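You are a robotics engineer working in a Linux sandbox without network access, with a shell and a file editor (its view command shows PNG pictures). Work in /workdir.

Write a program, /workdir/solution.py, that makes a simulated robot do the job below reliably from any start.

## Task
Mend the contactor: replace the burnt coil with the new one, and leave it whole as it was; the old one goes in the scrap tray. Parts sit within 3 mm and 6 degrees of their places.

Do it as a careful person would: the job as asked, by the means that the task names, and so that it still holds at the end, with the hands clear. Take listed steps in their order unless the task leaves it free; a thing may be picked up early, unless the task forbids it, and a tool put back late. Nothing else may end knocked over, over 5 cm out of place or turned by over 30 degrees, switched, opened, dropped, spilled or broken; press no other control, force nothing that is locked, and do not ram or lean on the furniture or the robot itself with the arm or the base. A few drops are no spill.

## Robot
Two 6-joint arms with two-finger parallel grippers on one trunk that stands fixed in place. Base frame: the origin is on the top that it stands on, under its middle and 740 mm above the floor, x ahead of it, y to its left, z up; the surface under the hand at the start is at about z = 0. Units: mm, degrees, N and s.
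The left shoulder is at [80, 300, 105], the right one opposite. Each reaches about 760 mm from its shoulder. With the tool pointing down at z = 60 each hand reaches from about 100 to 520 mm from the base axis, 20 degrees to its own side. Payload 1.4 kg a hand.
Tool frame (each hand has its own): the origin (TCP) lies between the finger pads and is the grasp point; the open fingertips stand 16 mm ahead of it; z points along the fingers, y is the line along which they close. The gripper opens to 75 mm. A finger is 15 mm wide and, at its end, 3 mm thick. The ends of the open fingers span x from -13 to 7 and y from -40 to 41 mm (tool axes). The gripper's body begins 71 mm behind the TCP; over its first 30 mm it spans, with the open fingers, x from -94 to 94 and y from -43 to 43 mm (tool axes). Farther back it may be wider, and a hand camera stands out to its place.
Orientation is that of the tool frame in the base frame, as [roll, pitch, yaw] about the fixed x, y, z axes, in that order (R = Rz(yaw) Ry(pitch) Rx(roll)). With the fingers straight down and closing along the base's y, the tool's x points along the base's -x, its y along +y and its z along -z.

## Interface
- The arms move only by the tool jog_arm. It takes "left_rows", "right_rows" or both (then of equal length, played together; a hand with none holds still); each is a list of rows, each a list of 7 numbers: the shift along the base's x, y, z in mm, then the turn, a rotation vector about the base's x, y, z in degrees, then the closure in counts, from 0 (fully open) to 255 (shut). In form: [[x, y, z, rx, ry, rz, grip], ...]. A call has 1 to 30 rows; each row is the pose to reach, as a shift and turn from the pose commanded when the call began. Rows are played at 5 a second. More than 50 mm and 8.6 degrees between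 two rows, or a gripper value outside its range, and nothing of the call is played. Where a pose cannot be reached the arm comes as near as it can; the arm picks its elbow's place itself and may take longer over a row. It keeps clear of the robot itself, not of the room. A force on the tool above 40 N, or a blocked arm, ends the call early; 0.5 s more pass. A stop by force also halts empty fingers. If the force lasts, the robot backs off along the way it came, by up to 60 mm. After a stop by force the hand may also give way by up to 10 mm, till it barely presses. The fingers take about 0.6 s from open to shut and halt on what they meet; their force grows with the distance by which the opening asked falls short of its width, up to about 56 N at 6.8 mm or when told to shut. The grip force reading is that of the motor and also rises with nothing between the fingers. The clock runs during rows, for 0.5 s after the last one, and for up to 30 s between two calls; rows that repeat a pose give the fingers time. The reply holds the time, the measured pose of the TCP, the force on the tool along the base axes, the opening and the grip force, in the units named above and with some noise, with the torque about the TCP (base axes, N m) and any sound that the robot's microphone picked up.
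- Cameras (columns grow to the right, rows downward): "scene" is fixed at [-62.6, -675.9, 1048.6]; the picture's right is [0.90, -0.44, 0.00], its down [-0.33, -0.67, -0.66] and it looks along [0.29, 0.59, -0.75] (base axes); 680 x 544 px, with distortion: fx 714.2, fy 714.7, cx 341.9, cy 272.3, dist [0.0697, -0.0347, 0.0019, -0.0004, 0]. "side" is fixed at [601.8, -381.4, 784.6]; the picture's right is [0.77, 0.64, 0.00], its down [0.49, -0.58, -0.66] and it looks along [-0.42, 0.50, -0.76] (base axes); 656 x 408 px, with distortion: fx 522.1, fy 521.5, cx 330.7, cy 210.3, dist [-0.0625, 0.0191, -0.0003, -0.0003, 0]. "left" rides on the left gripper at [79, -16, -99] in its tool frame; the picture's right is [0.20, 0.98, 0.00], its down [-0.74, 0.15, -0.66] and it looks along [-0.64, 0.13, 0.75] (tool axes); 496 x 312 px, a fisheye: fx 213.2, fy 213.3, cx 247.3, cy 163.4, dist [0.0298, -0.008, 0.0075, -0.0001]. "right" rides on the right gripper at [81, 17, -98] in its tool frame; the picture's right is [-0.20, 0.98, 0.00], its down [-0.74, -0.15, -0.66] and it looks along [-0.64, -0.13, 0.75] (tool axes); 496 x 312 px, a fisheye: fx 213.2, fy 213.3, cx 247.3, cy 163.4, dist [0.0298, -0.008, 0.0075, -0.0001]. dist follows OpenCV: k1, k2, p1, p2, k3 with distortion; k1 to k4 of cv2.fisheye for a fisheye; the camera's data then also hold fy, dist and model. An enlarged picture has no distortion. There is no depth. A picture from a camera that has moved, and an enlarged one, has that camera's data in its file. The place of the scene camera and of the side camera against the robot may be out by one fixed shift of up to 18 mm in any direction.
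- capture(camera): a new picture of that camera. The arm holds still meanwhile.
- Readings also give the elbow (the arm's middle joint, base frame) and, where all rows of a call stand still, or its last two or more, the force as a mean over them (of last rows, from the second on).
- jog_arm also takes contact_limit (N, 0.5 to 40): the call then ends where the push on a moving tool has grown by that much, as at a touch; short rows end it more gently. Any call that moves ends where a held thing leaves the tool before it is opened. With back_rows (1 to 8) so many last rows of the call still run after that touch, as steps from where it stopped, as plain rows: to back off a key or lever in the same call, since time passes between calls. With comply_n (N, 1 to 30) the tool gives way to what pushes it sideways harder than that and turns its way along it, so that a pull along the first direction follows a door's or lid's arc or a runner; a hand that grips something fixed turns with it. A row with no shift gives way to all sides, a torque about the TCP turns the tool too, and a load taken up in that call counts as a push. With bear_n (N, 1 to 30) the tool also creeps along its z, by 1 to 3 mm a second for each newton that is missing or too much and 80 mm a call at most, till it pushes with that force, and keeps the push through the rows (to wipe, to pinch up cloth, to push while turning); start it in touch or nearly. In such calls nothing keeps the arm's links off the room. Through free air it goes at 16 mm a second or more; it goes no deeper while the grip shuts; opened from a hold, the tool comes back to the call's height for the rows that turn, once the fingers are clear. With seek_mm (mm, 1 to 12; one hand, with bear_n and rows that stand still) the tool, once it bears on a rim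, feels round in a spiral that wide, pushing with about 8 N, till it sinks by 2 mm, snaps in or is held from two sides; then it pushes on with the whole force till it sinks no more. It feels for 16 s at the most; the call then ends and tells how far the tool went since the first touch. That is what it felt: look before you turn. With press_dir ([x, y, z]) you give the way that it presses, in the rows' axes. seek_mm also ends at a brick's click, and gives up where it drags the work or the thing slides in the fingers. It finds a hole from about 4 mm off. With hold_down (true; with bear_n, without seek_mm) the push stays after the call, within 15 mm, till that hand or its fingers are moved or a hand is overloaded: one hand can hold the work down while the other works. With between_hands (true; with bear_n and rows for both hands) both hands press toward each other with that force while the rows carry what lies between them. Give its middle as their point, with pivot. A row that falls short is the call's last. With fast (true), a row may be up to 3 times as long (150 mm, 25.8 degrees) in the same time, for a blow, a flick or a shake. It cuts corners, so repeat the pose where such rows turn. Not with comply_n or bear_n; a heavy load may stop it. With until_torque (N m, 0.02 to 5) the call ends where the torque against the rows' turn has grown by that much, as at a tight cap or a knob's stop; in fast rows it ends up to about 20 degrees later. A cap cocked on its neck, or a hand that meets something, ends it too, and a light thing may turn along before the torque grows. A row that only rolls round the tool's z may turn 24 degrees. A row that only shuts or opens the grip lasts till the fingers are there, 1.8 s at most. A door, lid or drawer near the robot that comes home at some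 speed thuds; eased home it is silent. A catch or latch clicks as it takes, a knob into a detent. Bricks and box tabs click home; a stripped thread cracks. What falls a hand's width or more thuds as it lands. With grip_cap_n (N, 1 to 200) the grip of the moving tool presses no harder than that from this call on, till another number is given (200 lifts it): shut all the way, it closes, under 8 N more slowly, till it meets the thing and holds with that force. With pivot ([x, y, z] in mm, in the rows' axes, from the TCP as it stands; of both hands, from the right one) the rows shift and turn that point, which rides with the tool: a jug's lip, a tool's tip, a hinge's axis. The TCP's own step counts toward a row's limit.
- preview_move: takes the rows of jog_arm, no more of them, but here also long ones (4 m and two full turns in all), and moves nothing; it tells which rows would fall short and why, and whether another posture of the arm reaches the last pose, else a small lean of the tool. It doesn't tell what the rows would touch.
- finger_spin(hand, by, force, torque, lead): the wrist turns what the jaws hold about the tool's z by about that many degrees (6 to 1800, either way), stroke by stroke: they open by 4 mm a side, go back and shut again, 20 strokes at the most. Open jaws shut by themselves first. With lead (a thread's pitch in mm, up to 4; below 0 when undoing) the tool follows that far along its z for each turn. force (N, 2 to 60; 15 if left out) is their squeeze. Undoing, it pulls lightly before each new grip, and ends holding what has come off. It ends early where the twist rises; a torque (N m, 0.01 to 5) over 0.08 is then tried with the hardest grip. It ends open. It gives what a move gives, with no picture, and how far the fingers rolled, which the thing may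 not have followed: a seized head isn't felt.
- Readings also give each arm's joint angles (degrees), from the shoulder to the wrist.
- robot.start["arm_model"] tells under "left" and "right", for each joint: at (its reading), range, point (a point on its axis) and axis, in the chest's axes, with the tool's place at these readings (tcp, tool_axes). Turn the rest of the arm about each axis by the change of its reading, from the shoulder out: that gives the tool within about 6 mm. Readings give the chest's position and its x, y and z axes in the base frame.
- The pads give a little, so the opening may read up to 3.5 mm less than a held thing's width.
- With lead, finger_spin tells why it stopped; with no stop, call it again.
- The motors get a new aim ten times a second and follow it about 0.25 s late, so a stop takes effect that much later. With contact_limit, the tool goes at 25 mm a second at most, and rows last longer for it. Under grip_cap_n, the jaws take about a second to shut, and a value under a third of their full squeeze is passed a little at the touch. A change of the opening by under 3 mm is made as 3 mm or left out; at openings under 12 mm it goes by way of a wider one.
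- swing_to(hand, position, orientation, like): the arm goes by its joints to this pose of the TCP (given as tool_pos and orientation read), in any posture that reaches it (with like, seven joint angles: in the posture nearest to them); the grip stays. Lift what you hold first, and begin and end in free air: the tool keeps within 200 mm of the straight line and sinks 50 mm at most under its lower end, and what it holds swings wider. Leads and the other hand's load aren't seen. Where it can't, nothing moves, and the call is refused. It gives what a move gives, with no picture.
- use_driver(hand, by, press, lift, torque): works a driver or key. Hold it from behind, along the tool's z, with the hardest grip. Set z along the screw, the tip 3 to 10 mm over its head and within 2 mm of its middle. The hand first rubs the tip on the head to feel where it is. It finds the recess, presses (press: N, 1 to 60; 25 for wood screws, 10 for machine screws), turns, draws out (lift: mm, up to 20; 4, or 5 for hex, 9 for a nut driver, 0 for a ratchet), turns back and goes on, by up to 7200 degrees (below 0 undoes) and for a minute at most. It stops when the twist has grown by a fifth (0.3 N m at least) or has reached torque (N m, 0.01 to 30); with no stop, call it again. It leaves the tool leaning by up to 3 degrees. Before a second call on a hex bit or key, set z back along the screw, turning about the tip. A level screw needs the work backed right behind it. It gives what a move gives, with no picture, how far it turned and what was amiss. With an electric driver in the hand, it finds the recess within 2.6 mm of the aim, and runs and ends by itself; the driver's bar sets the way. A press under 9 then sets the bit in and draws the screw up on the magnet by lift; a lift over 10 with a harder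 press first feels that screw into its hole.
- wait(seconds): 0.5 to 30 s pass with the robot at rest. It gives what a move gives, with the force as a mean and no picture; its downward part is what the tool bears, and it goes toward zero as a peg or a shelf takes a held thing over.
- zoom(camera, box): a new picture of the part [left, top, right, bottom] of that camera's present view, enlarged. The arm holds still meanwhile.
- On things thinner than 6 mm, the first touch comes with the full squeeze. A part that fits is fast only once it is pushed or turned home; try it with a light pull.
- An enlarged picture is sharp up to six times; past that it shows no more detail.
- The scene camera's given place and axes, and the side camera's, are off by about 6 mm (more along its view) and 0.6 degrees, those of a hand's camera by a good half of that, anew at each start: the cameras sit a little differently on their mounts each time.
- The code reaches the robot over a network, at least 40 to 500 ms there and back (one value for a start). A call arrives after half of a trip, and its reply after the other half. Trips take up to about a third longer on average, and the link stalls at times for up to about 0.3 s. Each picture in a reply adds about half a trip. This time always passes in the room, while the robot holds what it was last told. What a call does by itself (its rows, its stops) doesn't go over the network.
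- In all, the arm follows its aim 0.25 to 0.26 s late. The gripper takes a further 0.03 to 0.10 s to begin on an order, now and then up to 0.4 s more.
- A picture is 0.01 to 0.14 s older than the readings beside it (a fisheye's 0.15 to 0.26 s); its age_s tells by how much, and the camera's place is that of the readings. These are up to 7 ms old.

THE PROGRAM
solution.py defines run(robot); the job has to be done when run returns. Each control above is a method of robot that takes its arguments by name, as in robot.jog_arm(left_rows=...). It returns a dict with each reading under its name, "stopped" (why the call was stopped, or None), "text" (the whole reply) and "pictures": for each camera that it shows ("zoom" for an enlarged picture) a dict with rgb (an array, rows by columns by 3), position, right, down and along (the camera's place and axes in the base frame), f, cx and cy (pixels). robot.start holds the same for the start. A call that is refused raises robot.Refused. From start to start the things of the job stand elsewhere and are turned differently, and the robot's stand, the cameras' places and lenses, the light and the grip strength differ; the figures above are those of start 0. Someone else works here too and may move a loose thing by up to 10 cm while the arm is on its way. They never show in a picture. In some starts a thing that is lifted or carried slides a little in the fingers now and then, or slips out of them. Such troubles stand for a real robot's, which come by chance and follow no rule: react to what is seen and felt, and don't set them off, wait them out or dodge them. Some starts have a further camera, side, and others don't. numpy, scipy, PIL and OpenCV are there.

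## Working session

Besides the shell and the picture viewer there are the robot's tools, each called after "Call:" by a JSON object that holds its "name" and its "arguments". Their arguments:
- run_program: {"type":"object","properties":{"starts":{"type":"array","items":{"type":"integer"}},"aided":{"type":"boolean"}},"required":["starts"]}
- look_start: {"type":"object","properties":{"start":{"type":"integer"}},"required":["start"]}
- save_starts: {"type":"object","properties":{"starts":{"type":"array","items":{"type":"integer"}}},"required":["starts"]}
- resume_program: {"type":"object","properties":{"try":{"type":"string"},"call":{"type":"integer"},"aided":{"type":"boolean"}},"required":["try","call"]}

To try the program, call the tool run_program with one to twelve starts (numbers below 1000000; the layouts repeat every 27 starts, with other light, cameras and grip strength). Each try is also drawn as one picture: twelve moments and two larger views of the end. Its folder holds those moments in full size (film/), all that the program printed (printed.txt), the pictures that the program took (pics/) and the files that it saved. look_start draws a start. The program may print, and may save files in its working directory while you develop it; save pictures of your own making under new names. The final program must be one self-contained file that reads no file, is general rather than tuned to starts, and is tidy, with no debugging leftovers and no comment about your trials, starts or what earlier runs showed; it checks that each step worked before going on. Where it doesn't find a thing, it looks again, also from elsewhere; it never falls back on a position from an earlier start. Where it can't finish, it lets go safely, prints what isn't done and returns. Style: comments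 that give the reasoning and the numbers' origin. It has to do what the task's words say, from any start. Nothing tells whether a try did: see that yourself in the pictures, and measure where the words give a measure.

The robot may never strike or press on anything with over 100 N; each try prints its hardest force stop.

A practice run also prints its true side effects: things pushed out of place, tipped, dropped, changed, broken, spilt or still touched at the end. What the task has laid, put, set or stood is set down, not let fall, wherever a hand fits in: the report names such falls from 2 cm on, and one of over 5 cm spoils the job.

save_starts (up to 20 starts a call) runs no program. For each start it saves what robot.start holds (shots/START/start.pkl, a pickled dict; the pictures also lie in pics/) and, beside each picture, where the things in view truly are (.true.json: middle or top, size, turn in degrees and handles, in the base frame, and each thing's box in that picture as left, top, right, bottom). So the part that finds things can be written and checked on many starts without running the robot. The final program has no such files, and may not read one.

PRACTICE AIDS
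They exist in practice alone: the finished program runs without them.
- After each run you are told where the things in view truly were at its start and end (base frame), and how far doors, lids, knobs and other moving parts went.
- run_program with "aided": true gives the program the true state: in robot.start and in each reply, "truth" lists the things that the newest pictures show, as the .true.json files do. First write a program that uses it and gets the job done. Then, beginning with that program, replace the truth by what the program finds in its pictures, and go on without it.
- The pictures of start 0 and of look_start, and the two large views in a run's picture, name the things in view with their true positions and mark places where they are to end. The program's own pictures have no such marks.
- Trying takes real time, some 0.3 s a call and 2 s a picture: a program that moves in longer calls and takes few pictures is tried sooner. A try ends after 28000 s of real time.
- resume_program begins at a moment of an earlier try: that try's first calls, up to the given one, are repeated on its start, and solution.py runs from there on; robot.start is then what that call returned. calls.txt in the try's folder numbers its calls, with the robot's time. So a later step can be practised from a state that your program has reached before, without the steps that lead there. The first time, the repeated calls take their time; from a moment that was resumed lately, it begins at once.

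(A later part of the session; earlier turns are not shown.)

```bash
        """Goals on the table, in these rests, from which one new grasp takes the part to the onward goals."""
        finishing = [(hand, part.grasps[k], part.widths[k]) for hand in self.hands for rest in rests
                     for k in self.random.permutation(self.downward(part, rest))[:60 // len(rests)]]
        finishing = [(hand, *grip) for hand, *grip in finishing if self.destination(hand, part, *grip, onward)]
        pairs = [(lie, rest) for rest in rests for lie in (part.toppling(rest) if slanted else [rest])]
        released, settled = (self.goals(part, "table", lies) for lies in zip(*pairs))
        strains = np.array([self.strain(hand, settled.poses @ grasp) for hand, grasp, _ in finishing]
                           + [np.full(len(settled.poses), np.inf)])

        @lru_cache(maxsize=None)
        def suits(k):
            return any(self.column(finishing[j][0], part, settled.poses[k], *finishing[j][1:])
                       for j in np.argsort(strains[:, k])[:6] if np.isfinite(strains[j, k]))
        return Goals("table", released.poses, released.costs + strains.min(0), suits)

    def stages(self, part, T, place):
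        """Where a part that lies as in T may go next, best first: to its place, or to a stop on the way."""
        upright, lie = part.rests[:1], max(part.rests, key=lambda rest: rest[2, :3] @ T[2, :3])
        final = self.goals(part, place, upright)
        yield final
        if lean(T) < 45:
            if place != "table":
                yield self.stops(part, upright, final)
                yield self.goals(part, "table", upright)
            return
        # A fallen part is stood up by quarter turns, after a stop that gives it the heading for that.
        standing = self.goals(part, "table", upright + part.toppling(upright[0]))
        yield standing
        if place == "tray":
            yield self.goals(part, place, [lie])
        if lean(T) > 135:
            standing = self.stops(part, [rest for rest in part.rests if 45 < lean(rest) < 135], standing, slanted=True)
            yield standing
        yield self.stops(part, [lie], standing)

    def taking(self, part, place):
        """The hand and grasp with which the part comes nearest to its place, as (hand, grasp, width, column)."""
        usable = self.downward(part, part.T)
        choices = sorted(((cost, hand, part.grasps[k], part.widths[k]) for hand in self.hands
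                          for k, cost in zip(usable, self.strain(hand, part.T @ part.grasps[usable]) + part.awkward[usable])
                          if np.isfinite(cost)), key=lambda choice: choice[0])

        @lru_cache(maxsize=None)
        def column(k):
            return self.column(choices[k][1], part, part.T, *choices[k][2:])
        for goals in self.stages(part, part.T, place) if any(map(column, range(len(choices)))) else ():
            found = []
            for k, (cost, hand, grasp, width) in enumerate(choices[:200]):
                end = column(k) and self.destination(hand, part, grasp, width, goals)
                if end:
                    found.append((cost + end[0] + (width + 20 - column(k).opening) / 4, k))
                if len(found) == 8:
                    break
            if found:
                k = min(found)[1]
                return *choices[k][1:], column(k)
        raise Trouble(f"no hand can get at the {part.name}")

    def leaving(self, hand, place):
        """Where the hand takes its load, as (place, pose, column)."""
        part, grasp = hand.load, inv(hand.hold)
        for goals in self.stages(part, hand.tool @ hand.hold, place):
            end = self.destination(hand, part, grasp, hand.width, goals)
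            if end:
                return goals.place, end[1], self.column(hand, part, end[1], grasp, hand.width)
        raise Trouble(f"there is no place for the {part.name}")

    def route(self, hand, goal):
        """Joint angles along a free way to these; with less room to spare only where there is no other."""
        points = finger_points(round(hand.width))[::2]
        if hand.load:
            points = np.vstack([points, apply(hand.hold, hand.load.skin)])

        def measure(q):
            tools = hand.tool_at(q)
            X = carried(tools, points)
            return tools[:, :3, 3], np.minimum(self.room(X).min(1), self.body_room(hand, q)), X[..., 2].min(1)
        ends = np.array([hand.q, goal])
        ends_at, ends_room, ends_low = measure(ends)
        for comfort in (1, 0.5, 0):
            def free(q):
                """Away from both ends the way keeps 25 mm of room, as the arm cuts corners, and its height."""
                at, room, low = measure(q)
                away = comfort * np.linalg.norm(at[:, None] - ends_at, axis=2)
                aside = comfort * np.linalg.norm((at[:, None] - ends_at)[..., :2], axis=2)
                return ((room >= np.minimum((np.minimum(ends_room, FREE_AIR) - 2 + away / 5).min(1), 10 + 15 * comfort))
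                        & (low >= np.minimum((ends_low - 3 + aside).min(1), comfort * np.clip(ends_low[1] - 3, CRUISE, 100))))
            path = self.search(hand, ends, free)
            if path is not None:
                return path
        raise Trouble("no free way")

    @staticmethod
    def search(hand, ends, free):
        """A short and low path between two postures, or None.

        Postures above and beside the direct way are the nodes of a graph. Its shortest path is checked,
        and blocked legs are struck out till one is free.
        """
        def leg(a, b):
            """1.5 degrees of a joint move the tool by about 10 mm."""
            return np.linspace(a, b, int(np.abs(b - a).max() / 1.5) + 2)[1:]
        if free(leg(*ends)).all():
            return leg(*ends)
        direct = hand.tool_at(np.linspace(*ends, 7))
        heights = np.r_[direct[:, 2, 3].min() + np.array([0, 20, 40, 60, 80, 105, 135, 170, 220]), direct[[0, -1], 2, 3] + 15]
        offsets = [(0, 0), (60, 0), (-60, 0), (0, 60), (0, -60), (-60, 100 * hand.side)]
        q = hand.joints_for(np.array([shift(x, y, z - T[2, 3]) @ T for T in direct for z in heights for x, y in offsets]))
        # At its limit the wrist stops, and the tool pitches forward instead.
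        q = np.clip(np.vstack([ends, q[np.isfinite(q).all(1)]]), hand.arm.limits[:, 0] + 2, hand.arm.limits[:, 1] - 2)
        nodes = np.vstack([ends, q[free(q)]])
        at = hand.tool_at(nodes)[:, :3, 3]
        length = np.linalg.norm(at[:, None] - at, axis=2) + np.linalg.norm(nodes[:, None] - nodes, axis=2)
        # What is carried high falls far if it slips. Legs join neighbours only, so that most of them are free.
        cost = 10 + length * (1 + (at[:, None, 2] + at[:, 2]) / 300)
        cost[length > 60 + length[0, 1] / 4] = np.inf
        checked = set()
        for _ in range(200):
            towards_goal, way = dijkstra(cost, indices=1, return_predecessors=True)[1], [0]
            if towards_goal[0] < 0:
                break
            while way[-1] != 1:
                way.append(towards_goal[way[-1]])
            for a, b in set(zip(way, way[1:])) - checked:
                if free(leg(nodes[a], nodes[b])).all():
                    checked.add((a, b))
                else:
                    cost[a, b] = cost[b, a] = np.inf
            if checked.issuperset(zip(way, way[1:])):
                return np.vstack([leg(nodes[a], nodes[b]) for a, b in zip(way, way[1:])])
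        return None


E
cat > src/h_job.py <<'E'
# ----------------------------------------------------------------------------------------------
# The job.
# ----------------------------------------------------------------------------------------------

# Lookouts of the left hand (mirrored for the right): position, pitch, yaw. The first three are over 5 cm
# above the contactor and short of the leaflet, wherever those stand. At the last a hand waits, swung aside.
LOOKOUTS = [((220, 300, 165), 0, -25), ((230, 150, 190), 8, -10), ((220, 190, 185), 8, -60),
            ((340, 300, 200), 15, -55), ((210, 360, 165), 0, 35), ((120, 440, 165), 0, 70)]
NARROW = 12  # mm; opened no more than this, the fingers hide least


def gap_between(shape, A, B):
    """How far the corners of a shape at A are from those at B: sideways at its foot, and in height."""
    foot = np.array([(x, y, 0) for x in (shape.low[0], shape.high[0]) for y in (shape.low[1], shape.high[1])])
    gap = apply(A, foot) - apply(B, foot)
    return np.linalg.norm(gap[:, :2], axis=1).max(), gap[:, 2].mean()


class Job:
    def __init__(self, robot):
        self.robot = robot
        self.hands = [Hand(robot, "left", 1), Hand(robot, "right", -1)]
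        self.bench = Bench()
        self.planner = Planner(self.bench, self.hands)
        self.busy = None  # the hand that is away from where it waits
        self.way_up = None  # while that hand is down among things: the height from which it came
        self.fast = False  # whether the cover has been pressed home
        self.shaken = False  # whether a part has fallen since the contactor's inside was last looked at
        self.failures = 0  # troubles since a part was last put somewhere

    @property
    def load(self):
        return self.busy and self.busy.load

    # -- getting about

    def lookout(self, hand, k):
        (x, y, z), pitch, yaw = LOOKOUTS[k]
        return hand.arm.joints(aimed((x, hand.side * y, z), pitch, hand.side * yaw))

    def travel(self, hand, q):
        """Takes a hand to a posture in free air. Only one hand is out over the work at a time."""
        if self.busy is not hand:
            self.withdraw()
        self.busy = hand
        if np.abs(q - hand.q).max() > 1:
            hand.follow(self.planner.route(hand, q), 14 if hand.load else 32)
            hand.learn()

    def withdraw(self):
        if self.busy:
            self.travel(self.busy, self.lookout(self.busy, -1))
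        self.busy = None

    def rise(self, hand, height):
        """Goes straight up to this height, or as far as the arm reaches."""
        tools = line(hand.tool, raised(hand.tool, max(height - hand.tool[2, 3], 0)), mm=3)
        reach = np.cumprod(hand.slack(hand.joints_for(tools)) > 0.5).sum()
        if reach:
            hand.straight(tools[reach - 1], pace=6)
        self.way_up = None

    # -- looking

    def look(self, hand, thing=None, freedom=STANDING):
        """One close view: corrects the hand by the base, and measures its load and this thing anew.

        Returns whether the thing was seen where it should be; if not, it is no longer known.
        """
        bench, load = self.bench, hand.load
        with_base = (thing is None and load is None) or size((hand.tool[:3, 3] - bench.base.middle)[:2]) < 70
        points = [apply(bench.base.T, BASE.hull)] if with_base else []
        points += [apply(thing.T, thing.shape.hull)] if thing else []
        points += [apply(hand.tool @ hand.hold, load.shape.hull)] if load else []
        view = hand.zoom(np.vstack(points))
        if load:
            self.check_load(hand, view)
        if with_base:
            fit = hand.measure(view, BASE, bench.base.T, FIXED, bench.scene(but=bench.base))
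            if fit.quality > GOOD:
                hand.believe(fit)
            elif thing is None:
                return False
        if thing:
            fit = hand.measure(view, thing.shape, thing.T, freedom, bench.scene(but=thing))
            thing.known = fit.quality > FAIR
            if not thing.known:
                return False
            hand.believe(fit)
            thing.T = fit.place
        return True

    def check_load(self, hand, view):
        """Measures how the part sits in the fingers. It can slide along the pads and turn between them."""
        part, best, needed = hand.load, None, GOOD
        scene = hand.in_front()[:1] + [(shape, inv(hand.camera) @ T) for shape, T in self.bench.scene()]
        for slide, spread in [(0, (1.5, 0.7, 1.5, 1.5, 2, 1.5))] + [(slide, (6, 1, 6, 3, 10, 3)) for slide in (0, 10, 20)]:
            guess = inv(hand.camera) @ raised(hand.tool @ hand.hold, -slide)
            fit = Fit(view, part.shape, guess, spread, scene, inv(hand.hold) @ shift(*PAD))
            if fit.quality > needed:
                best, needed = fit, fit.quality + 0.05
            if fit.quality > SURE:
                break
        if best is None:
            raise Trouble(f"the {part.name} is not seen in the fingers")
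        hand.hold = hand.mount @ best.T

    def prepare(self):
        """Lifts the hands from where they start, finds each camera's place on its hand and swings them aside."""
        for hand in self.hands:
            hand.follow(hand.arm.joints(line(hand.read, hand.arm.forward(self.lookout(hand, 0)))), 32)
            for k in (0, 4, 5):
                self.travel(hand, self.lookout(hand, k))
                if hand.find_mount():
                    break
            hand.open(NARROW)
            self.withdraw()

    def survey(self):
        """Finds the contactor and the leaflet, and charts the bare mat."""
        bench = self.bench
        fits = sorted(filter(None, map(self.find_contactor, self.hands)), key=lambda found: -found[1].quality)
        if not fits:
            raise Trouble("the contactor was not found")
        gap = between(fits[0][1].place, fits[-1][1].place)
        if size(gap[:3]) > 120 or size(gap[3:]) > 20:  # more than the hands' errors can make
            fits, gap = fits[:1], np.zeros(6)
        # Each hand errs in its own way. The room's frame is laid halfway, and both hands are tied to it.
        middle = moved(fits[0][1].place, gap / 2)
        bench.base.put_at(shift(*middle[:2, 3], 0) @ spin(0, 0, heading(middle)))
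        for hand, fit in fits:
            hand.believe(fit)
            hand.anchor(bench.base.T @ spin(0, 0, -heading(fit.place)) @ shift(*-fit.place[:2, 3], 0))
        for part in (bench.old, bench.spring, bench.carrier, bench.cover):
            part.put_at(bench.seat(part))
        bench.sights.clear()
        self.look_round((0, 1))
        # The robot's own mast stands where the readings put it, which is a little off in the room's frame.
        offsets = [hand.tool_at(q) - hand.arm.forward(q) for hand in self.hands for q in [self.lookout(hand, 1)]]
        bench.stand.T = shift(*np.mean(offsets, axis=0)[:2, 3], 0)
        bench.place_leaflet()

    def find_contactor(self, hand):
        """Its fault label, 18 x 80 mm of yellow, gives it away; so do the leaflet's drawings, till they are fitted."""
        bench, whole = self.bench, Thing("contactor", WHOLE)
        for k in range(3):
            self.travel(hand, self.lookout(hand, k))
            bench.glance(hand)
            labels = [patch.mean(0) for patch in bench.yellow_patches(8) if 15 < len(patch) < 250]
            for label in sorted(labels, key=size)[:4]:
                fit = bench.recognise(hand, whole, label, 80, bench.lies(whole, label))
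                if fit:
                    return hand, fit
        return None

    def go_and_see(self, hand, k):
        """Takes a hand to a lookout, unless something stands there, and corrects it by the base."""
        q = self.lookout(hand, k)
        if min(self.planner.body_room(hand, q[None])[0],
               self.planner.room(apply(hand.tool_at(q), finger_points(NARROW))).min()) < 15:
            return False
        self.travel(hand, q)
        if hand.width > NARROW + 5:
            hand.open(NARROW)
        if hand.faces(self.bench.base.middle):
            self.look(hand)
        return True

    def look_round(self, lookouts):
        """Adds the sights from these lookouts to the chart, and returns its odd patches."""
        for hand, k in product(self.hands, lookouts):
            if self.go_and_see(hand, k):
                self.bench.glance(hand)
        return self.bench.chart()

    def pick_out(self, hand, thing, centre, reach, thorough=True):
        """Whether the hand, as it stands, finds the thing near this point."""
        lists = self.bench.lies(thing, centre)
        fit = hand.faces(centre) and self.bench.recognise(hand, thing, centre, reach, lists if thorough else [next(lists)])
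        if fit:
            hand.believe(fit)
            # The shapes look the same after a half turn, so the heading that is nearer to the old one is kept.
            flip = thing.T is not None and thing.shape is not SPRING and abs(heading(inv(fit.place) @ thing.T)) > 90
            thing.put_at(fit.place @ spin(0, 0, 180 * flip))
        return bool(fit)

    def seek(self, thing, centre, reach, views, thorough=True):
        """Looks for the thing near a point from so many of the lookouts that see it best."""
        def distance(choice):
            hand, k = choice
            X = apply(inv(hand.tool_at(self.lookout(hand, k)) @ hand.mount), centre)
            return size(X) ** 2 / max(X[2], 1) + 1000 * (not hand.lens.shows(X) or X[1] > 0.35 * X[2])  # the fingers' side
        for hand, k in sorted(product(self.hands, range(len(LOOKOUTS) - 1)), key=distance):
            if views and self.go_and_see(hand, k):
                if self.pick_out(hand, thing, centre, reach, thorough):
                    return True
                views -= 1
        return False

    def find(self, thing):
        """Looks for a thing where it was last, then wherever the chart has an odd patch, from ever more lookouts."""
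        bench = self.bench
        if thing.T is not None:
            centre = thing.middle * (1, 1, 0)
            if self.busy and self.pick_out(self.busy, thing, centre, 75) or self.seek(thing, centre, 60, views=1):
                return
            bench.sights.clear()
        for lookouts, views in (((), 1) if bench.sights else ((0, 1), 1)), ((2, 3, 4), 2):
            centres = self.look_round(lookouts)
            if thing.T is not None:
                centres = sorted(centres + [other.middle * (1, 1, 0) for other in (bench.base, bench.tray) if other.known],
                                 key=lambda centre: size(centre - thing.middle))
            if any(self.seek(thing, centre, 55, views, thorough) for thorough in (False, True)[:1 + (thing.T is not None)]
                   for centre in centres):
                bench.chart()
                return
        bench.sights.clear()
        raise Trouble(f"the {thing.name} was not found")

    # -- taking and putting

    def is_in(self, part, place):
        """Whether the part, as last seen, is in this place."""
        bench = self.bench
        if not part.known:
            return False
        if place == "seat":
            gap = between(part.like(bench.seat(part), part.T), part.T)
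            return size(gap[:2]) < 2.4 and abs(gap[2]) < 1.6 and size(gap[3:]) < 4.5  # 3 mm and 6 degrees are asked
        if place == "tray":
            x, y, _ = apply(inv(bench.tray.T), part.middle)
            return abs(x) < 50 and abs(y) < 35 and part.heights.min() < 8
        return part.heights.min() < 7 and bench.base.distance(apply(part.T, part.skin)).min() > 0

    def steer(self, hand, part, now, goal, tolerance):
        """Looks and corrects till now() is within tolerance of goal(); both are poses of this part.

        The joints stick and slip by some tenths of a millimetre, so this is a matter of trying till it fits.
        """
        for attempt in range(12):
            if not self.look(hand, None if hand.load else part, SEATED):
                raise Trouble("the work is not seen")
            sideways, height = gap_between(part.shape, now(), goal())
            if sideways < tolerance * (1 + attempt / 8) and -1 - attempt / 8 < height < 1 + tolerance:
                return
            hand.nudge(goal() @ inv(now()) @ hand.tool, now()[:3, 3])
            hand.learn()
        raise Trouble("the hand does not settle")

    def take(self, part, place):
        """Grips the part and lifts it into free air. Returns early where it has been moved meanwhile."""
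        hand, grasp, width, column = self.planner.taking(part, place)
        planned, freedom = part.T, STANDING if self.is_in(part, "table") else SEATED
        self.travel(hand, hand.joints_for(raised(planned @ grasp, column.empty)))
        hand.open(column.opening)

        def target():
            """The grasp keeps the planned heading, which matters where the part is round."""
            return part.like(part.T, planned)
        if not self.look(hand, part, freedom) or gap_between(part.shape, planned, target())[0] > 8:
            return
        hand.straight(raised(target() @ grasp, column.empty))
        self.way_up = hand.tool[2, 3]
        if size(hand.straight(raised(target() @ grasp, 2))[:3]) > 5:
            raise Trouble(f"the fingers met something beside the {part.name}")
        self.steer(hand, part, lambda: hand.tool @ inv(grasp), target, 1.3)
        hand.shut(part.force)
        if abs(hand.width - width) > 4:
            raise Trouble(f"the fingers did not close on the {part.name}")
        hand.load, hand.hold, start = part, inv(hand.tool) @ part.T, hand.tool
        part.put_at(None, known=False)
        self.way_up, self.fast = start[2, 3] + column.loaded, False
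        # A tight part needs up to 25 N, which the soft arm (0.7 N a mm) gives at some 35 mm of lead.
        hand.straight(raised(start, 7), pace=4)
        while hand.tool[2, 3] < start[2, 3] + 3.5:
            if hand.play([raised(hand.command, 4)] * 2) or hand.command[2, 3] > hand.read[2, 3] + 65:
                raise Trouble(f"the {part.name} does not come free")
        hand.straight(raised(start, column.loaded), pace=6)
        self.way_up = None
        self.look(hand)

    def put(self, hand, place):
        """Takes the load to this place, or to a stop on the way, and leaves it there, unless the place has changed."""
        part, bench = hand.load, self.bench
        place, goal, column = self.planner.leaving(hand, place)
        self.travel(hand, hand.joints_for(raised(goal, column.loaded) @ inv(hand.hold)))
        if place == "tray":
            planned = bench.tray.T
            if not (self.look(hand, bench.tray) or self.pick_out(hand, bench.tray, planned[:3, 3], 110)):
                bench.strike_out(planned[:3, 3], 190)  # someone may have moved it by 100 mm
                return
            if gap_between(TRAY, planned, bench.tray.T)[0] > 12:
                return
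            goal = bench.tray.T @ inv(planned) @ goal
        elif place == "table":
            self.look(hand)
            if not bench.still_bare(hand, apply(goal, part.shape.middle), part.radius + 10):
                bench.strike_out(apply(goal, part.shape.middle), part.radius)
                return
        self.way_up = (raised(goal, column.loaded) @ inv(hand.hold))[2, 3]
        if place != "seat":
            self.set_down(hand, goal)
        elif not self.insert(hand, goal, column.loaded):
            return
        self.release(hand, column.opening, column.empty)
        self.look(hand, part, SEATED)
        self.failures = 0

    def release(self, hand, opening, rise):
        hand.relax()
        hand.load.put_at(hand.tool @ hand.hold, known=False)
        self.way_up = hand.tool[2, 3] + rise
        hand.open(opening)
        self.rise(hand, self.way_up)

    def sink(self, hand, goal, guided=-np.inf):
        """Lowers the load along the upright through goal till it is held back twice; returns its height over goal.

        A step of 4 mm presses with about 5 N. Once it is below the height `guided`, it goes in one long step.
        """
        held_back = 0
        while held_back < 2:
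            now = hand.tool @ hand.hold
            height = now[2, 3] - goal[2, 3]
            if height < -15:
                raise Trouble(f"the {hand.load.name} finds no support")
            step = height - 6 if 14 < height < guided and not held_back else 4
            short = -hand.nudge(raised(hand.load.like(goal, now), height - step) @ inv(hand.hold), now[:3, 3])[2]
            held_back = held_back + 1 if short > step - 1.2 else 0
        return height

    def set_down(self, hand, goal):
        hand.straight(raised(goal, 7) @ inv(hand.hold))
        if self.sink(hand, goal) > 10:
            self.bench.strike_out(goal[:3, 3], hand.load.radius)
            raise Trouble(f"the {hand.load.name} does not get down to the table")

    def insert(self, hand, seat, top):
        """Lines the part up just over its guides and lets it down. Returns False if what is under it is amiss."""
        part, bench = hand.load, self.bench

        def now():
            return hand.tool @ hand.hold
        self.steer(hand, part, now, lambda: raised(part.like(seat, now()), top), 2)
        under = bench.parts[bench.parts.index(part) - 1]
        if self.shaken and under is not bench.old:
            self.shaken = False
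            if not (self.look(hand, under, SEATED) and self.is_in(under, "seat")):
                self.way_up = None
                return False
        height = part.entry
        for attempt in range(8):
            # Where it comes to rest on a guide, it is lifted off and tried a little aside, along a spiral.
            goal = shift(*0.55 * np.sqrt(max(attempt - 1, 0)) * apply(spin(0, 0, 137 * attempt), (1, 0, 0))) @ seat
            self.steer(hand, part, now, lambda: raised(part.like(goal, now()), max(height, part.entry) + 2.5), 0.55)
            self.sink(hand, goal, guided=part.entry - 3)
            hand.relax()
            self.look(hand)
            height = now()[2, 3] - seat[2, 3]
            if part is bench.cover and height < 8:
                self.press(hand)
                return True
            if height < 1.5:
                return True
        raise Trouble(f"the {part.name} stops short of its seat")

    def press(self, hand):
        """Pushes till the cover snaps on. That takes 25 N at most; the soft arm gives 0.7 N for each mm of lead."""
        start = hand.command
        for lead in range(6, 61, 6):
            stop = hand.play([raised(start, -lead)] * 2)
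            snapped = "snap" in hand.reply["text"]
            if stop or snapped or hand.force[2] > 32:
                break
        hand.relax()
        # Where no snap was heard, a pull of about 3 N tells whether it is fast.
        if not snapped and hand.straight(raised(hand.tool, 5), pace=4)[2] < 3.5:
            raise Trouble("the cover has not snapped on")
        self.fast = True

    def let_go(self, hand):
        """Lowers the load onto whatever is under it."""
        self.sink(hand, shift(*(hand.tool @ hand.hold)[:2, 3], 0) @ pose((hand.tool @ hand.hold)[:3, :3]))
        self.release(hand, hand.width + 13, 2 * hand.load.radius)

    def recover(self):
        """After a trouble: backs out the way the hand came, and finds out whether it still has its load."""
        hand, part = self.busy, self.load
        if hand is None:
            return
        hand.relax()
        if part and hand.width < NARROW:
            # It has fallen, so it is now somewhere under the fingertips.
            part.put_at(hand.tool @ hand.hold, known=False)
            part.T = raised(part.T, -min(part.heights.min(), part.heights.max() - hand.tool[2, 3] + 30))
            hand.open(NARROW)
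            self.way_up, self.shaken = max(hand.tool[2, 3] + 20, self.way_up or 0, 120), True
        elif not part and hand.grip == 255:
            hand.open(max(hand.width, 30) + 13)
        if self.way_up is not None:
            self.rise(hand, self.way_up)
        if hand.load and self.failures > 4:
            self.let_go(hand)

    # -- the order of the work

    def remaining(self):
        """The steps still to do, as (part, place), in the leaflet's order."""
        bench = self.bench
        steps = [(bench.old, "tray")] + [(part, "seat") for part in bench.parts[1:]]
        while steps and self.is_in(*steps[0]) and (steps[0][0] is not bench.cover or self.fast):
            steps.pop(0)
        return steps

    def advance(self):
        """Does the one thing that the state of the bench calls for. Returns whether the job is done."""
        bench = self.bench
        if not bench.leaflet.known:
            self.survey()
        lost = [thing for thing in [bench.tray, *bench.parts] if not thing.known and thing is not self.load]
        if lost:
            self.put(self.busy, "table") if self.load else self.find(lost[0])
            return False
        steps = self.remaining()
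        if not steps:
            self.withdraw()
            return True
        # Whatever is on the contactor out of its turn goes to the table first, from the top down.
        top = max((part for part, _ in steps if part.known and not self.is_in(part, "table")),
                  key=lambda part: part.heights.max(), default=steps[0][0])
        part, place = steps[0] if top is steps[0][0] else (top, "table")
        if self.load:
            self.put(self.busy, place if self.load is part and self.failures < 2 else "table")
        else:
            self.take(part, place)
        return False

    def run(self):
        """Returns whether the job was done. Eight takes and eight puts do it; the rest is for mishaps."""
        troubles, upset = (Trouble, self.robot.Refused, np.linalg.LinAlgError), False
        self.prepare()
        for _ in range(120):
            try:
                if upset:
                    self.recover()
                upset = False
                if self.advance():
                    return True
            except troubles as trouble:
                print(f"Trying again: {str(trouble)[:70]}")
                upset, self.failures = True, self.failures + 1
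                if self.failures > 8:
                    break
            self.planner.whim = self.failures
        return False
E
sed -i 's/^GOOD, SURE = 0.45, 0.7 /GOOD, FAIR, SURE = 0.45, 0.55, 0.7 /' src/f_bench.py; python3 build.py; python3 - <<'E'
import re
s=open('/workdir/dev2.py').read()
s=s.replace("for n in 'take put find insert set_down press recover bring survey steer'.split()","for n in 'take put find insert set_down press recover survey steer let_go pick_out'.split()")
s=s.replace("wrap(Hand,'straight',_st)","wrap(Hand,'straight',_st);wrap(Hand,'nudge',lambda h,r,g,p:f'  nudge {h.sense.astype(int)} z {g[2,3]:.1f} short {r.round(1)} F {h.force}')")
s=s.replace("if place=='seat' and size(","if place=='seat' and part.known and N[0]!=getattr(part,'ln',0) and not setattr(part,'ln',N[0]) and size(").replace("like(part,self.bench.seat(part),part.T)","part.like(self.bench.seat(part),part.T)")
s=s.replace("w={r[2]}')","w={r[2]} {tuple(map(int,r[3]))}')")
open('/workdir/dev2.py','w').write(s)
s=open('/workdir/sm.py').read()
s=s.replace("r'> bring (.*) t='","r'> take (.*) t='");open('/workdir/sm.py','w').write(s)
E
cat > t26.py <<'E'
from dev2 import *
t=time.time();b=Bench();print(time.time()-t)
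for p in b.parts[1:]: print(p.name,len(p.grasps),len(p.skin),[round(lean(r)) for r in p.rests],[round(lean(r)) for r in p.toppling(p.rests[0])])
E
python3 t26.py; python3 t23.py
```

```text
1.107346534729004
new coil 288 136 [0, 90, 90, 90, 90, 180] [33, 36, 33, 36]
spring 1728 72 [0, 90, 90, 90, 90, 90, 90, 90, 90, 90, 90, 90, 90, 90, 90, 90, 90] [36, 36, 36, 36]
carrier 288 136 [0, 90, 90, 90, 55, 90, 55, 90, 160, 160, 180, 90] [33, 13, 33, 13]
cover 174 384 [0] [28, 21, 28, 21]
0.888
0.7808219178082192
0.8411552346570397
```

```bash
cd /workdir && wc -l src/*.py && cat src/a_geometry.py src/b_models.py
```

```text
  202 src/a_geometry.py
  105 src/b_models.py
  214 src/c_vision.py
   81 src/d_kinematics.py
  213 src/e_hand.py
  270 src/f_bench.py
  259 src/g_planner.py
  455 src/h_job.py
 1799 total
from collections import namedtuple
from functools import lru_cache
from itertools import product

import cv2
import numpy as np
from scipy.sparse.csgraph import dijkstra
from scipy.spatial import ConvexHull
from scipy.spatial.transform import Rotation


# ----------------------------------------------------------------------------------------------
# Poses are 4 x 4 matrices, in mm; angles are in degrees.
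# ----------------------------------------------------------------------------------------------

def pose(R=np.eye(3), p=(0, 0, 0)):
    T = np.eye(4)
    T[:3, :3], T[:3, 3] = R, p
    return T


def shift(x, y, z):
    return pose(p=(x, y, z))


def spin(x, y, z):
    """The turn by a rotation vector."""
    return pose(Rotation.from_rotvec([x, y, z], degrees=True).as_matrix())


def inv(T):
    return pose(T[:3, :3].T, -T[:3, :3].T @ T[:3, 3])


def apply(T, points):
    return np.asarray(points, float) @ T[:3, :3].T + T[:3, 3]


def carried(poses, points):
    """The same points for each of an array of poses."""
    return points @ poses[:, :3, :3].transpose(0, 2, 1) + poses[:, None, :3, 3]


def raised(T, height):
    return shift(0, 0, height) @ T


def twist(d):
    """The pose of a shift d[:3] and a rotation vector d[3:]."""
    return shift(*d[:3]) @ spin(*d[3:])


def untwist(T):
    return np.r_[T[:3, 3], Rotation.from_matrix(T[:3, :3]).as_rotvec(degrees=True)]


def between(A, B):
    """Shift and rotation vector, both in the outer axes, that take pose A to pose B."""
    return np.r_[B[:3, 3] - A[:3, 3], untwist(pose(B[:3, :3] @ A[:3, :3].T))[3:]]


def moved(A, d):
    """The inverse of between()."""
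    return pose(spin(*d[3:])[:3, :3] @ A[:3, :3], A[:3, 3] + d[:3])


def size(v):
    return float(np.linalg.norm(v))


def lean(T):
    """How far a pose's z stands from the vertical."""
    return float(np.degrees(np.arccos(np.clip(T[2, 2], -1, 1))))


def heading(T):
    return float(np.degrees(np.arctan2(T[1, 0] - T[0, 1], T[0, 0] + T[1, 1])))


def line(A, B, mm=8.0, degrees=4.0):
    """Poses at even steps from A (left out) to B."""
    d = between(A, B)
    n = int(max(1, np.ceil(size(d[:3]) / mm), np.ceil(size(d[3:]) / degrees)))
    k = np.arange(1, n + 1)[:, None] / n
    T = np.tile(np.eye(4), (n, 1, 1))
    T[:, :3, :3] = Rotation.from_rotvec(k * d[3:], degrees=True).as_matrix() @ A[:3, :3]
    T[:, :3, 3] = A[:3, 3] + k * d[:3]
    return T


class Solid:
    """A convex body of one colour: the hull of some points."""

    def __init__(self, points, colour, outlined=True):
        self.points, self.colour = np.array(points, float), np.array(colour, float)
        hull = ConvexHull(self.points)
        faces = hull.equations
        same = np.abs(faces[:, None] - faces[None]).max(2) < 1e-5
        self.planes = faces[same.argmax(1) == np.arange(len(faces))]
        on = np.abs(self.points @ self.planes[:, :3].T + self.planes[:, 3]) < 1e-5
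        self.edges = [(self.points[i], self.points[j]) for i in hull.vertices for j in hull.vertices
                      if outlined and i < j and (on[i] & on[j]).sum() >= 2]

    def distance(self, points):
        """No more than each point's distance from the body, and negative inside it."""
        return (points @ self.planes[:, :3].T + self.planes[:, 3]).max(-1)

    def placed(self, T):
        return Solid(apply(T, self.points), self.colour, bool(self.edges))


def both(a):
    return (-a, a)


def side(sign, a, b):
    return tuple(sorted((sign * a, sign * b)))


def block(x, y, z, colour, top=0.0, foot=0.0, outlined=True):
    """A box over these ranges, its top and foot chamfered by so much."""
    levels = {(z[0], foot), (z[0] + foot, 0), (z[1] - top, 0), (z[1], top)}
    return Solid([(a, b, h) for h, e in sorted(levels) for a in (x[0] + e, x[1] - e) for b in (y[0] + e, y[1] - e)],
                 colour, outlined)


def disc(x, y, radius, z, colour):
    a = np.radians(np.arange(12) * 30)
    return Solid([(x + radius * np.cos(t), y + radius * np.sin(t), h) for t in a for h in z], colour)


class Shape:
    """Solids that move together, with sample points along their edges."""

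    def __init__(self, solids, step=1.5, keep=None):
        self.solids = solids
        points, tangents = [np.zeros((0, 3))], [np.zeros((0, 3))]
        for a, b in (edge for solid in solids for edge in solid.edges):
            length = size(b - a)
            if length > 1.2:
                n = max(1, int(length / step))
                points.append(a + np.outer((np.arange(n) + 0.5) / n, b - a))
                tangents.append(np.tile((b - a) / length, (n, 1)))
        self.points, self.tangents = np.vstack(points), np.vstack(tangents)
        if keep is not None:
            wanted = keep(self.points)
            self.points, self.tangents = self.points[wanted], self.tangents[wanted]
        corners = np.vstack([solid.points for solid in solids])
        self.hull = corners[ConvexHull(corners).vertices]
        self.low, self.high = corners.min(0), corners.max(0)
        self.middle = (self.low + self.high) / 2

    def outline(self, T):
        """Points and tangents of the edges, for the shape at T in a camera's frame."""
        return apply(T, self.points), self.tangents @ T[:3, :3].T

    def cast(self, origin, rays):
        """Depth, colour and normal of what each ray meets first."""
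        depth, colour, normal = np.full(len(rays), np.inf), np.zeros((len(rays), 3)), np.zeros((len(rays), 3))
        for solid in self.solids:
            slope = rays @ solid.planes[:, :3].T
            slope[np.abs(slope) < 1e-12] = 1e-12
            t = -(solid.planes[:, :3] @ origin + solid.planes[:, 3]) / slope
            enter = np.where(slope < 0, t, -np.inf)
            face, enter = enter.argmax(1), enter.max(1)
            hit = (enter < np.where(slope > 0, t, np.inf).min(1)) & (enter > 0) & (enter < depth)
            depth[hit], colour[hit], normal[hit] = enter[hit], solid.colour, solid.planes[face[hit], :3]
        return depth, colour, normal


class Helix(Shape):
    """A right-hand spring about z, with flat ends. Its outline depends on where it is seen from."""

    def __init__(self, radius, wire, height, turns, flat, colour):
        self.solids, self.wire, self.colour = [], wire, np.array(colour, float)
        k = np.linspace(0, turns, turns * 80)
        rise = np.clip((k - flat) / (turns - 2 * flat), 0, 1)
        self.core = np.c_[radius * np.sin(2 * np.pi * k), -radius * np.cos(2 * np.pi * k), wire + (height - 2 * wire) * rise]
        along = np.gradient(self.core, axis=0)
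        self.points, self.tangents = self.core, along / np.linalg.norm(along, axis=1)[:, None]
        a = np.radians(np.arange(16) * 22.5)
        self.hull = np.array([((radius + wire) * np.cos(t), (radius + wire) * np.sin(t), h)
                              for t in a for h in (0, height)])
        self.low, self.high = self.hull.min(0), self.hull.max(0)
        self.middle = (self.low + self.high) / 2

    def outline(self, T):
        X, along = super().outline(T)
        out = np.cross(along, X)
        out *= self.wire / np.linalg.norm(out, axis=1)[:, None]
        return np.vstack([X + out, X - out]), np.vstack([along, along])

    def cast(self, origin, rays):
        length = np.linalg.norm(rays, axis=1)
        to = self.core - origin
        ahead = (rays / length[:, None]) @ to.T
        # The wire is taken as a string of beads, a little thinner so that it leaves its own outline free.
        hit = (to ** 2).sum(1) - ahead ** 2 < (0.93 * self.wire) ** 2
        depth = np.where(hit & (ahead > 0), ahead + self.wire, np.inf).min(1) / length
        return depth, np.tile(self.colour, (len(rays), 1)), np.zeros((len(rays), 3))


# ----------------------------------------------------------------------------------------------
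# The things of the job. Sizes are measured from enlarged pictures of the parts (to about 0.3 mm);
# colours are how they look in even light. Each part's origin is the middle of its foot, z up, and
# x runs as in the contactor, whose fault label lies towards -x.
# ----------------------------------------------------------------------------------------------

MAT = (105, 150, 185)
PLATE, YELLOW, BLACK, GREY, WHITE = (205, 205, 205), (225, 205, 60), (58, 58, 62), (160, 168, 178), (235, 235, 232)
IRON, RED, COPPER, BLUE, FINGER = (85, 95, 105), (215, 65, 60), (175, 85, 35), (60, 80, 220), (70, 70, 72)
STEEL, TAB = (165, 168, 170), (150, 35, 15)  # the carrier's copper tabs mirror its red block
PRINT = 0.05  # a label is a very thin solid


def base_solids():
    """The bolted plate with the housing's lower half: rim, two guide walls, the fixed core."""
    solids = [block((-75, 60), both(65), (0, 8), PLATE, top=1.5),
              block((-70, -52), both(40), (8, 8 + PRINT), YELLOW),
              block(both(41.7), both(27.5), (8, 20), BLACK),
              block(both(6), both(10), (20, 46), IRON, top=1.5)]
    for s in (-1, 1):
        solids += [block(side(s, 39, 42), both(28), (20, 24), BLACK),
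                   block(both(39), side(s, 25, 28), (20, 24), BLACK),
                   block(side(s, 32.5, 38.5), both(24.5), (20, 64), BLACK, top=2),
                   block(side(s, 24, 31), both(10), (20, 46), IRON)]
        solids += [block(side(s, 26, 32.5), side(t, 10.6, 14.6), (20, 64), BLACK, top=1.4) for t in (-1, 1)]
    return solids


def cover_solids():
    solids = [block(both(42), both(28), (0, 70), GREY, top=0.8),
              block(both(22.5), both(28), (70, 89), WHITE, top=0.8),
              block(both(5.5), both(8), (89, 89 + PRINT), BLACK)]
    for s in (-1, 1):
        solids += [block(side(s, 42, 42 + PRINT), (y - 5, y + 5), (52, 60), BLACK) for y in (-17, 0, 17)]
        solids += [disc(s * 32.5, y, 5.75, (70, 70 + PRINT), BLACK) for y in (-17, 0, 17)]
        solids += [block(both(28), side(s, 28, 28 + PRINT), (23.5, 55.5), PLATE)]
    return solids


def carrier_solids():
    solids = [block(both(31), both(9.5), (14, 22.8), IRON),
              block(both(5.5), both(9.5), (0, 14), IRON, foot=2),
              block(both(16), both(20), (14, 46), RED, top=1.5, foot=1.5),
              block(both(3.5), both(5.8), (46, 50), BLUE)]
    for s in (-1, 1):
        solids += [block(side(s, 24, 31), both(9.5), (0, 14), IRON, foot=0.6)]
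        solids += [block(side(s, 16, 27), (y - 4, y + 4), (31, 32.5), TAB) for y in (-13.5, 0, 13.5)]
    return solids


def coil_solids(bobbin, winding, label, terminal):
    a = np.radians(np.arange(25) * 15)
    solids = [block(both(19), both(23), z, bobbin) for z in ((0, 3), (25, 28))]
    solids += [Solid([(s * (12.1 + 6.5 * np.cos(t)), r * (15.2 + 6.5 * np.sin(t)), z)
                      for s in (-1, 1) for r in (-1, 1) for t in a[:7:2] for z in (3, 25)], winding)]
    solids += [block(both(6.6), both(10.6), z, 0.45 * np.array(bobbin)) for z in ((28, 28 + PRINT), (-PRINT, 0))]
    solids += [Solid([(r * np.cos(t), r * np.sin(t), z) for t in a[k:k + 2] for r in (16, 18.2) for z in (28, 31)],
                     bobbin) for k in range(24)]
    for s in (-1, 1):
        solids += [block(side(s, 18.6, 18.6 + PRINT), both(10), (9, 20), label),
                   block(both(4), side(s, 18.2, 22), (28, 28.3), terminal)]
    return solids


def tray_solids():
    solids = [block(both(64), both(49), (0, 3), YELLOW)]
    for s in (-1, 1):
        solids += [block(side(s, 64, 70), both(55), (0, 35), YELLOW), block(both(64), side(s, 49, 55), (0, 35), YELLOW)]
    return solids


@lru_cache(maxsize=None)
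def finger_shape(width):
    """Both fingers in the tool's frame at this opening. The pad's end runs from x = -7.5 to 4.6."""
    def section(s, z, thick):
        k, pad = (16 - z) / 51, width / 2 + 0.03 * (16 - z)
        front, back = 4.6 + 2.3 * k, -7.5 - 40.3 * k
        return [(front, s * pad, z), (back, s * pad, z), (front, s * (pad + thick), z),
                (back / 2, s * (pad + thick / 2), z)]
    solids = [Solid(section(s, *a) + section(s, *b), FINGER) for s in (-1, 1)
              for a, b in (((16, 3.6), (-10, 6.3)), ((-10, 6.3), (-45, 18.1)))]
    solids += [Solid(section(s, -45, 18.1) + section(s, -55, 23) + section(s, -66, 20), FINGER) for s in (-1, 1)]
    solids.append(block((-94, 0), both(45), (-101, -66), FINGER, outlined=False))
    return Shape(solids, keep=lambda p: (p[:, 2] > -36) & (np.abs(p[:, 2] + 10) > 0.01))


@lru_cache(maxsize=None)
def finger_points(width):
    return Shape(finger_shape(width).solids, step=4).points


BASE = Shape(base_solids())
COVER = Shape(cover_solids())
CARRIER = Shape(carrier_solids())
NEW_COIL = Shape(coil_solids(WHITE, COPPER, YELLOW, (200, 165, 60)))
OLD_COIL = Shape(coil_solids((115, 80, 58), (55, 52, 52), (175, 120, 55), BLACK))
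SPRING = Helix(13.8, 0.95, 20, 5, 0.7, STEEL)
TRAY = Shape(tray_solids(), step=3)
WHOLE = Shape(BASE.solids + [solid.placed(shift(0, 0, 24)) for solid in COVER.solids])
LEAFLET = Shape([Solid([(x, y, z) for x, z in ((-97, 0), (97, 0), (30, 265)) for y in both(210)], WHITE, False)])
# The robot's own mast and the plates under its arms, with 10 mm to spare.
STAND = Shape([disc(0, 0, 58, (0, 90), BLACK), disc(0, 0, 40, (90, 900), BLACK)]
              + [block((10, 110), side(s, 190, 410), (0, 20), BLACK) for s in (-1, 1)], step=100)
```

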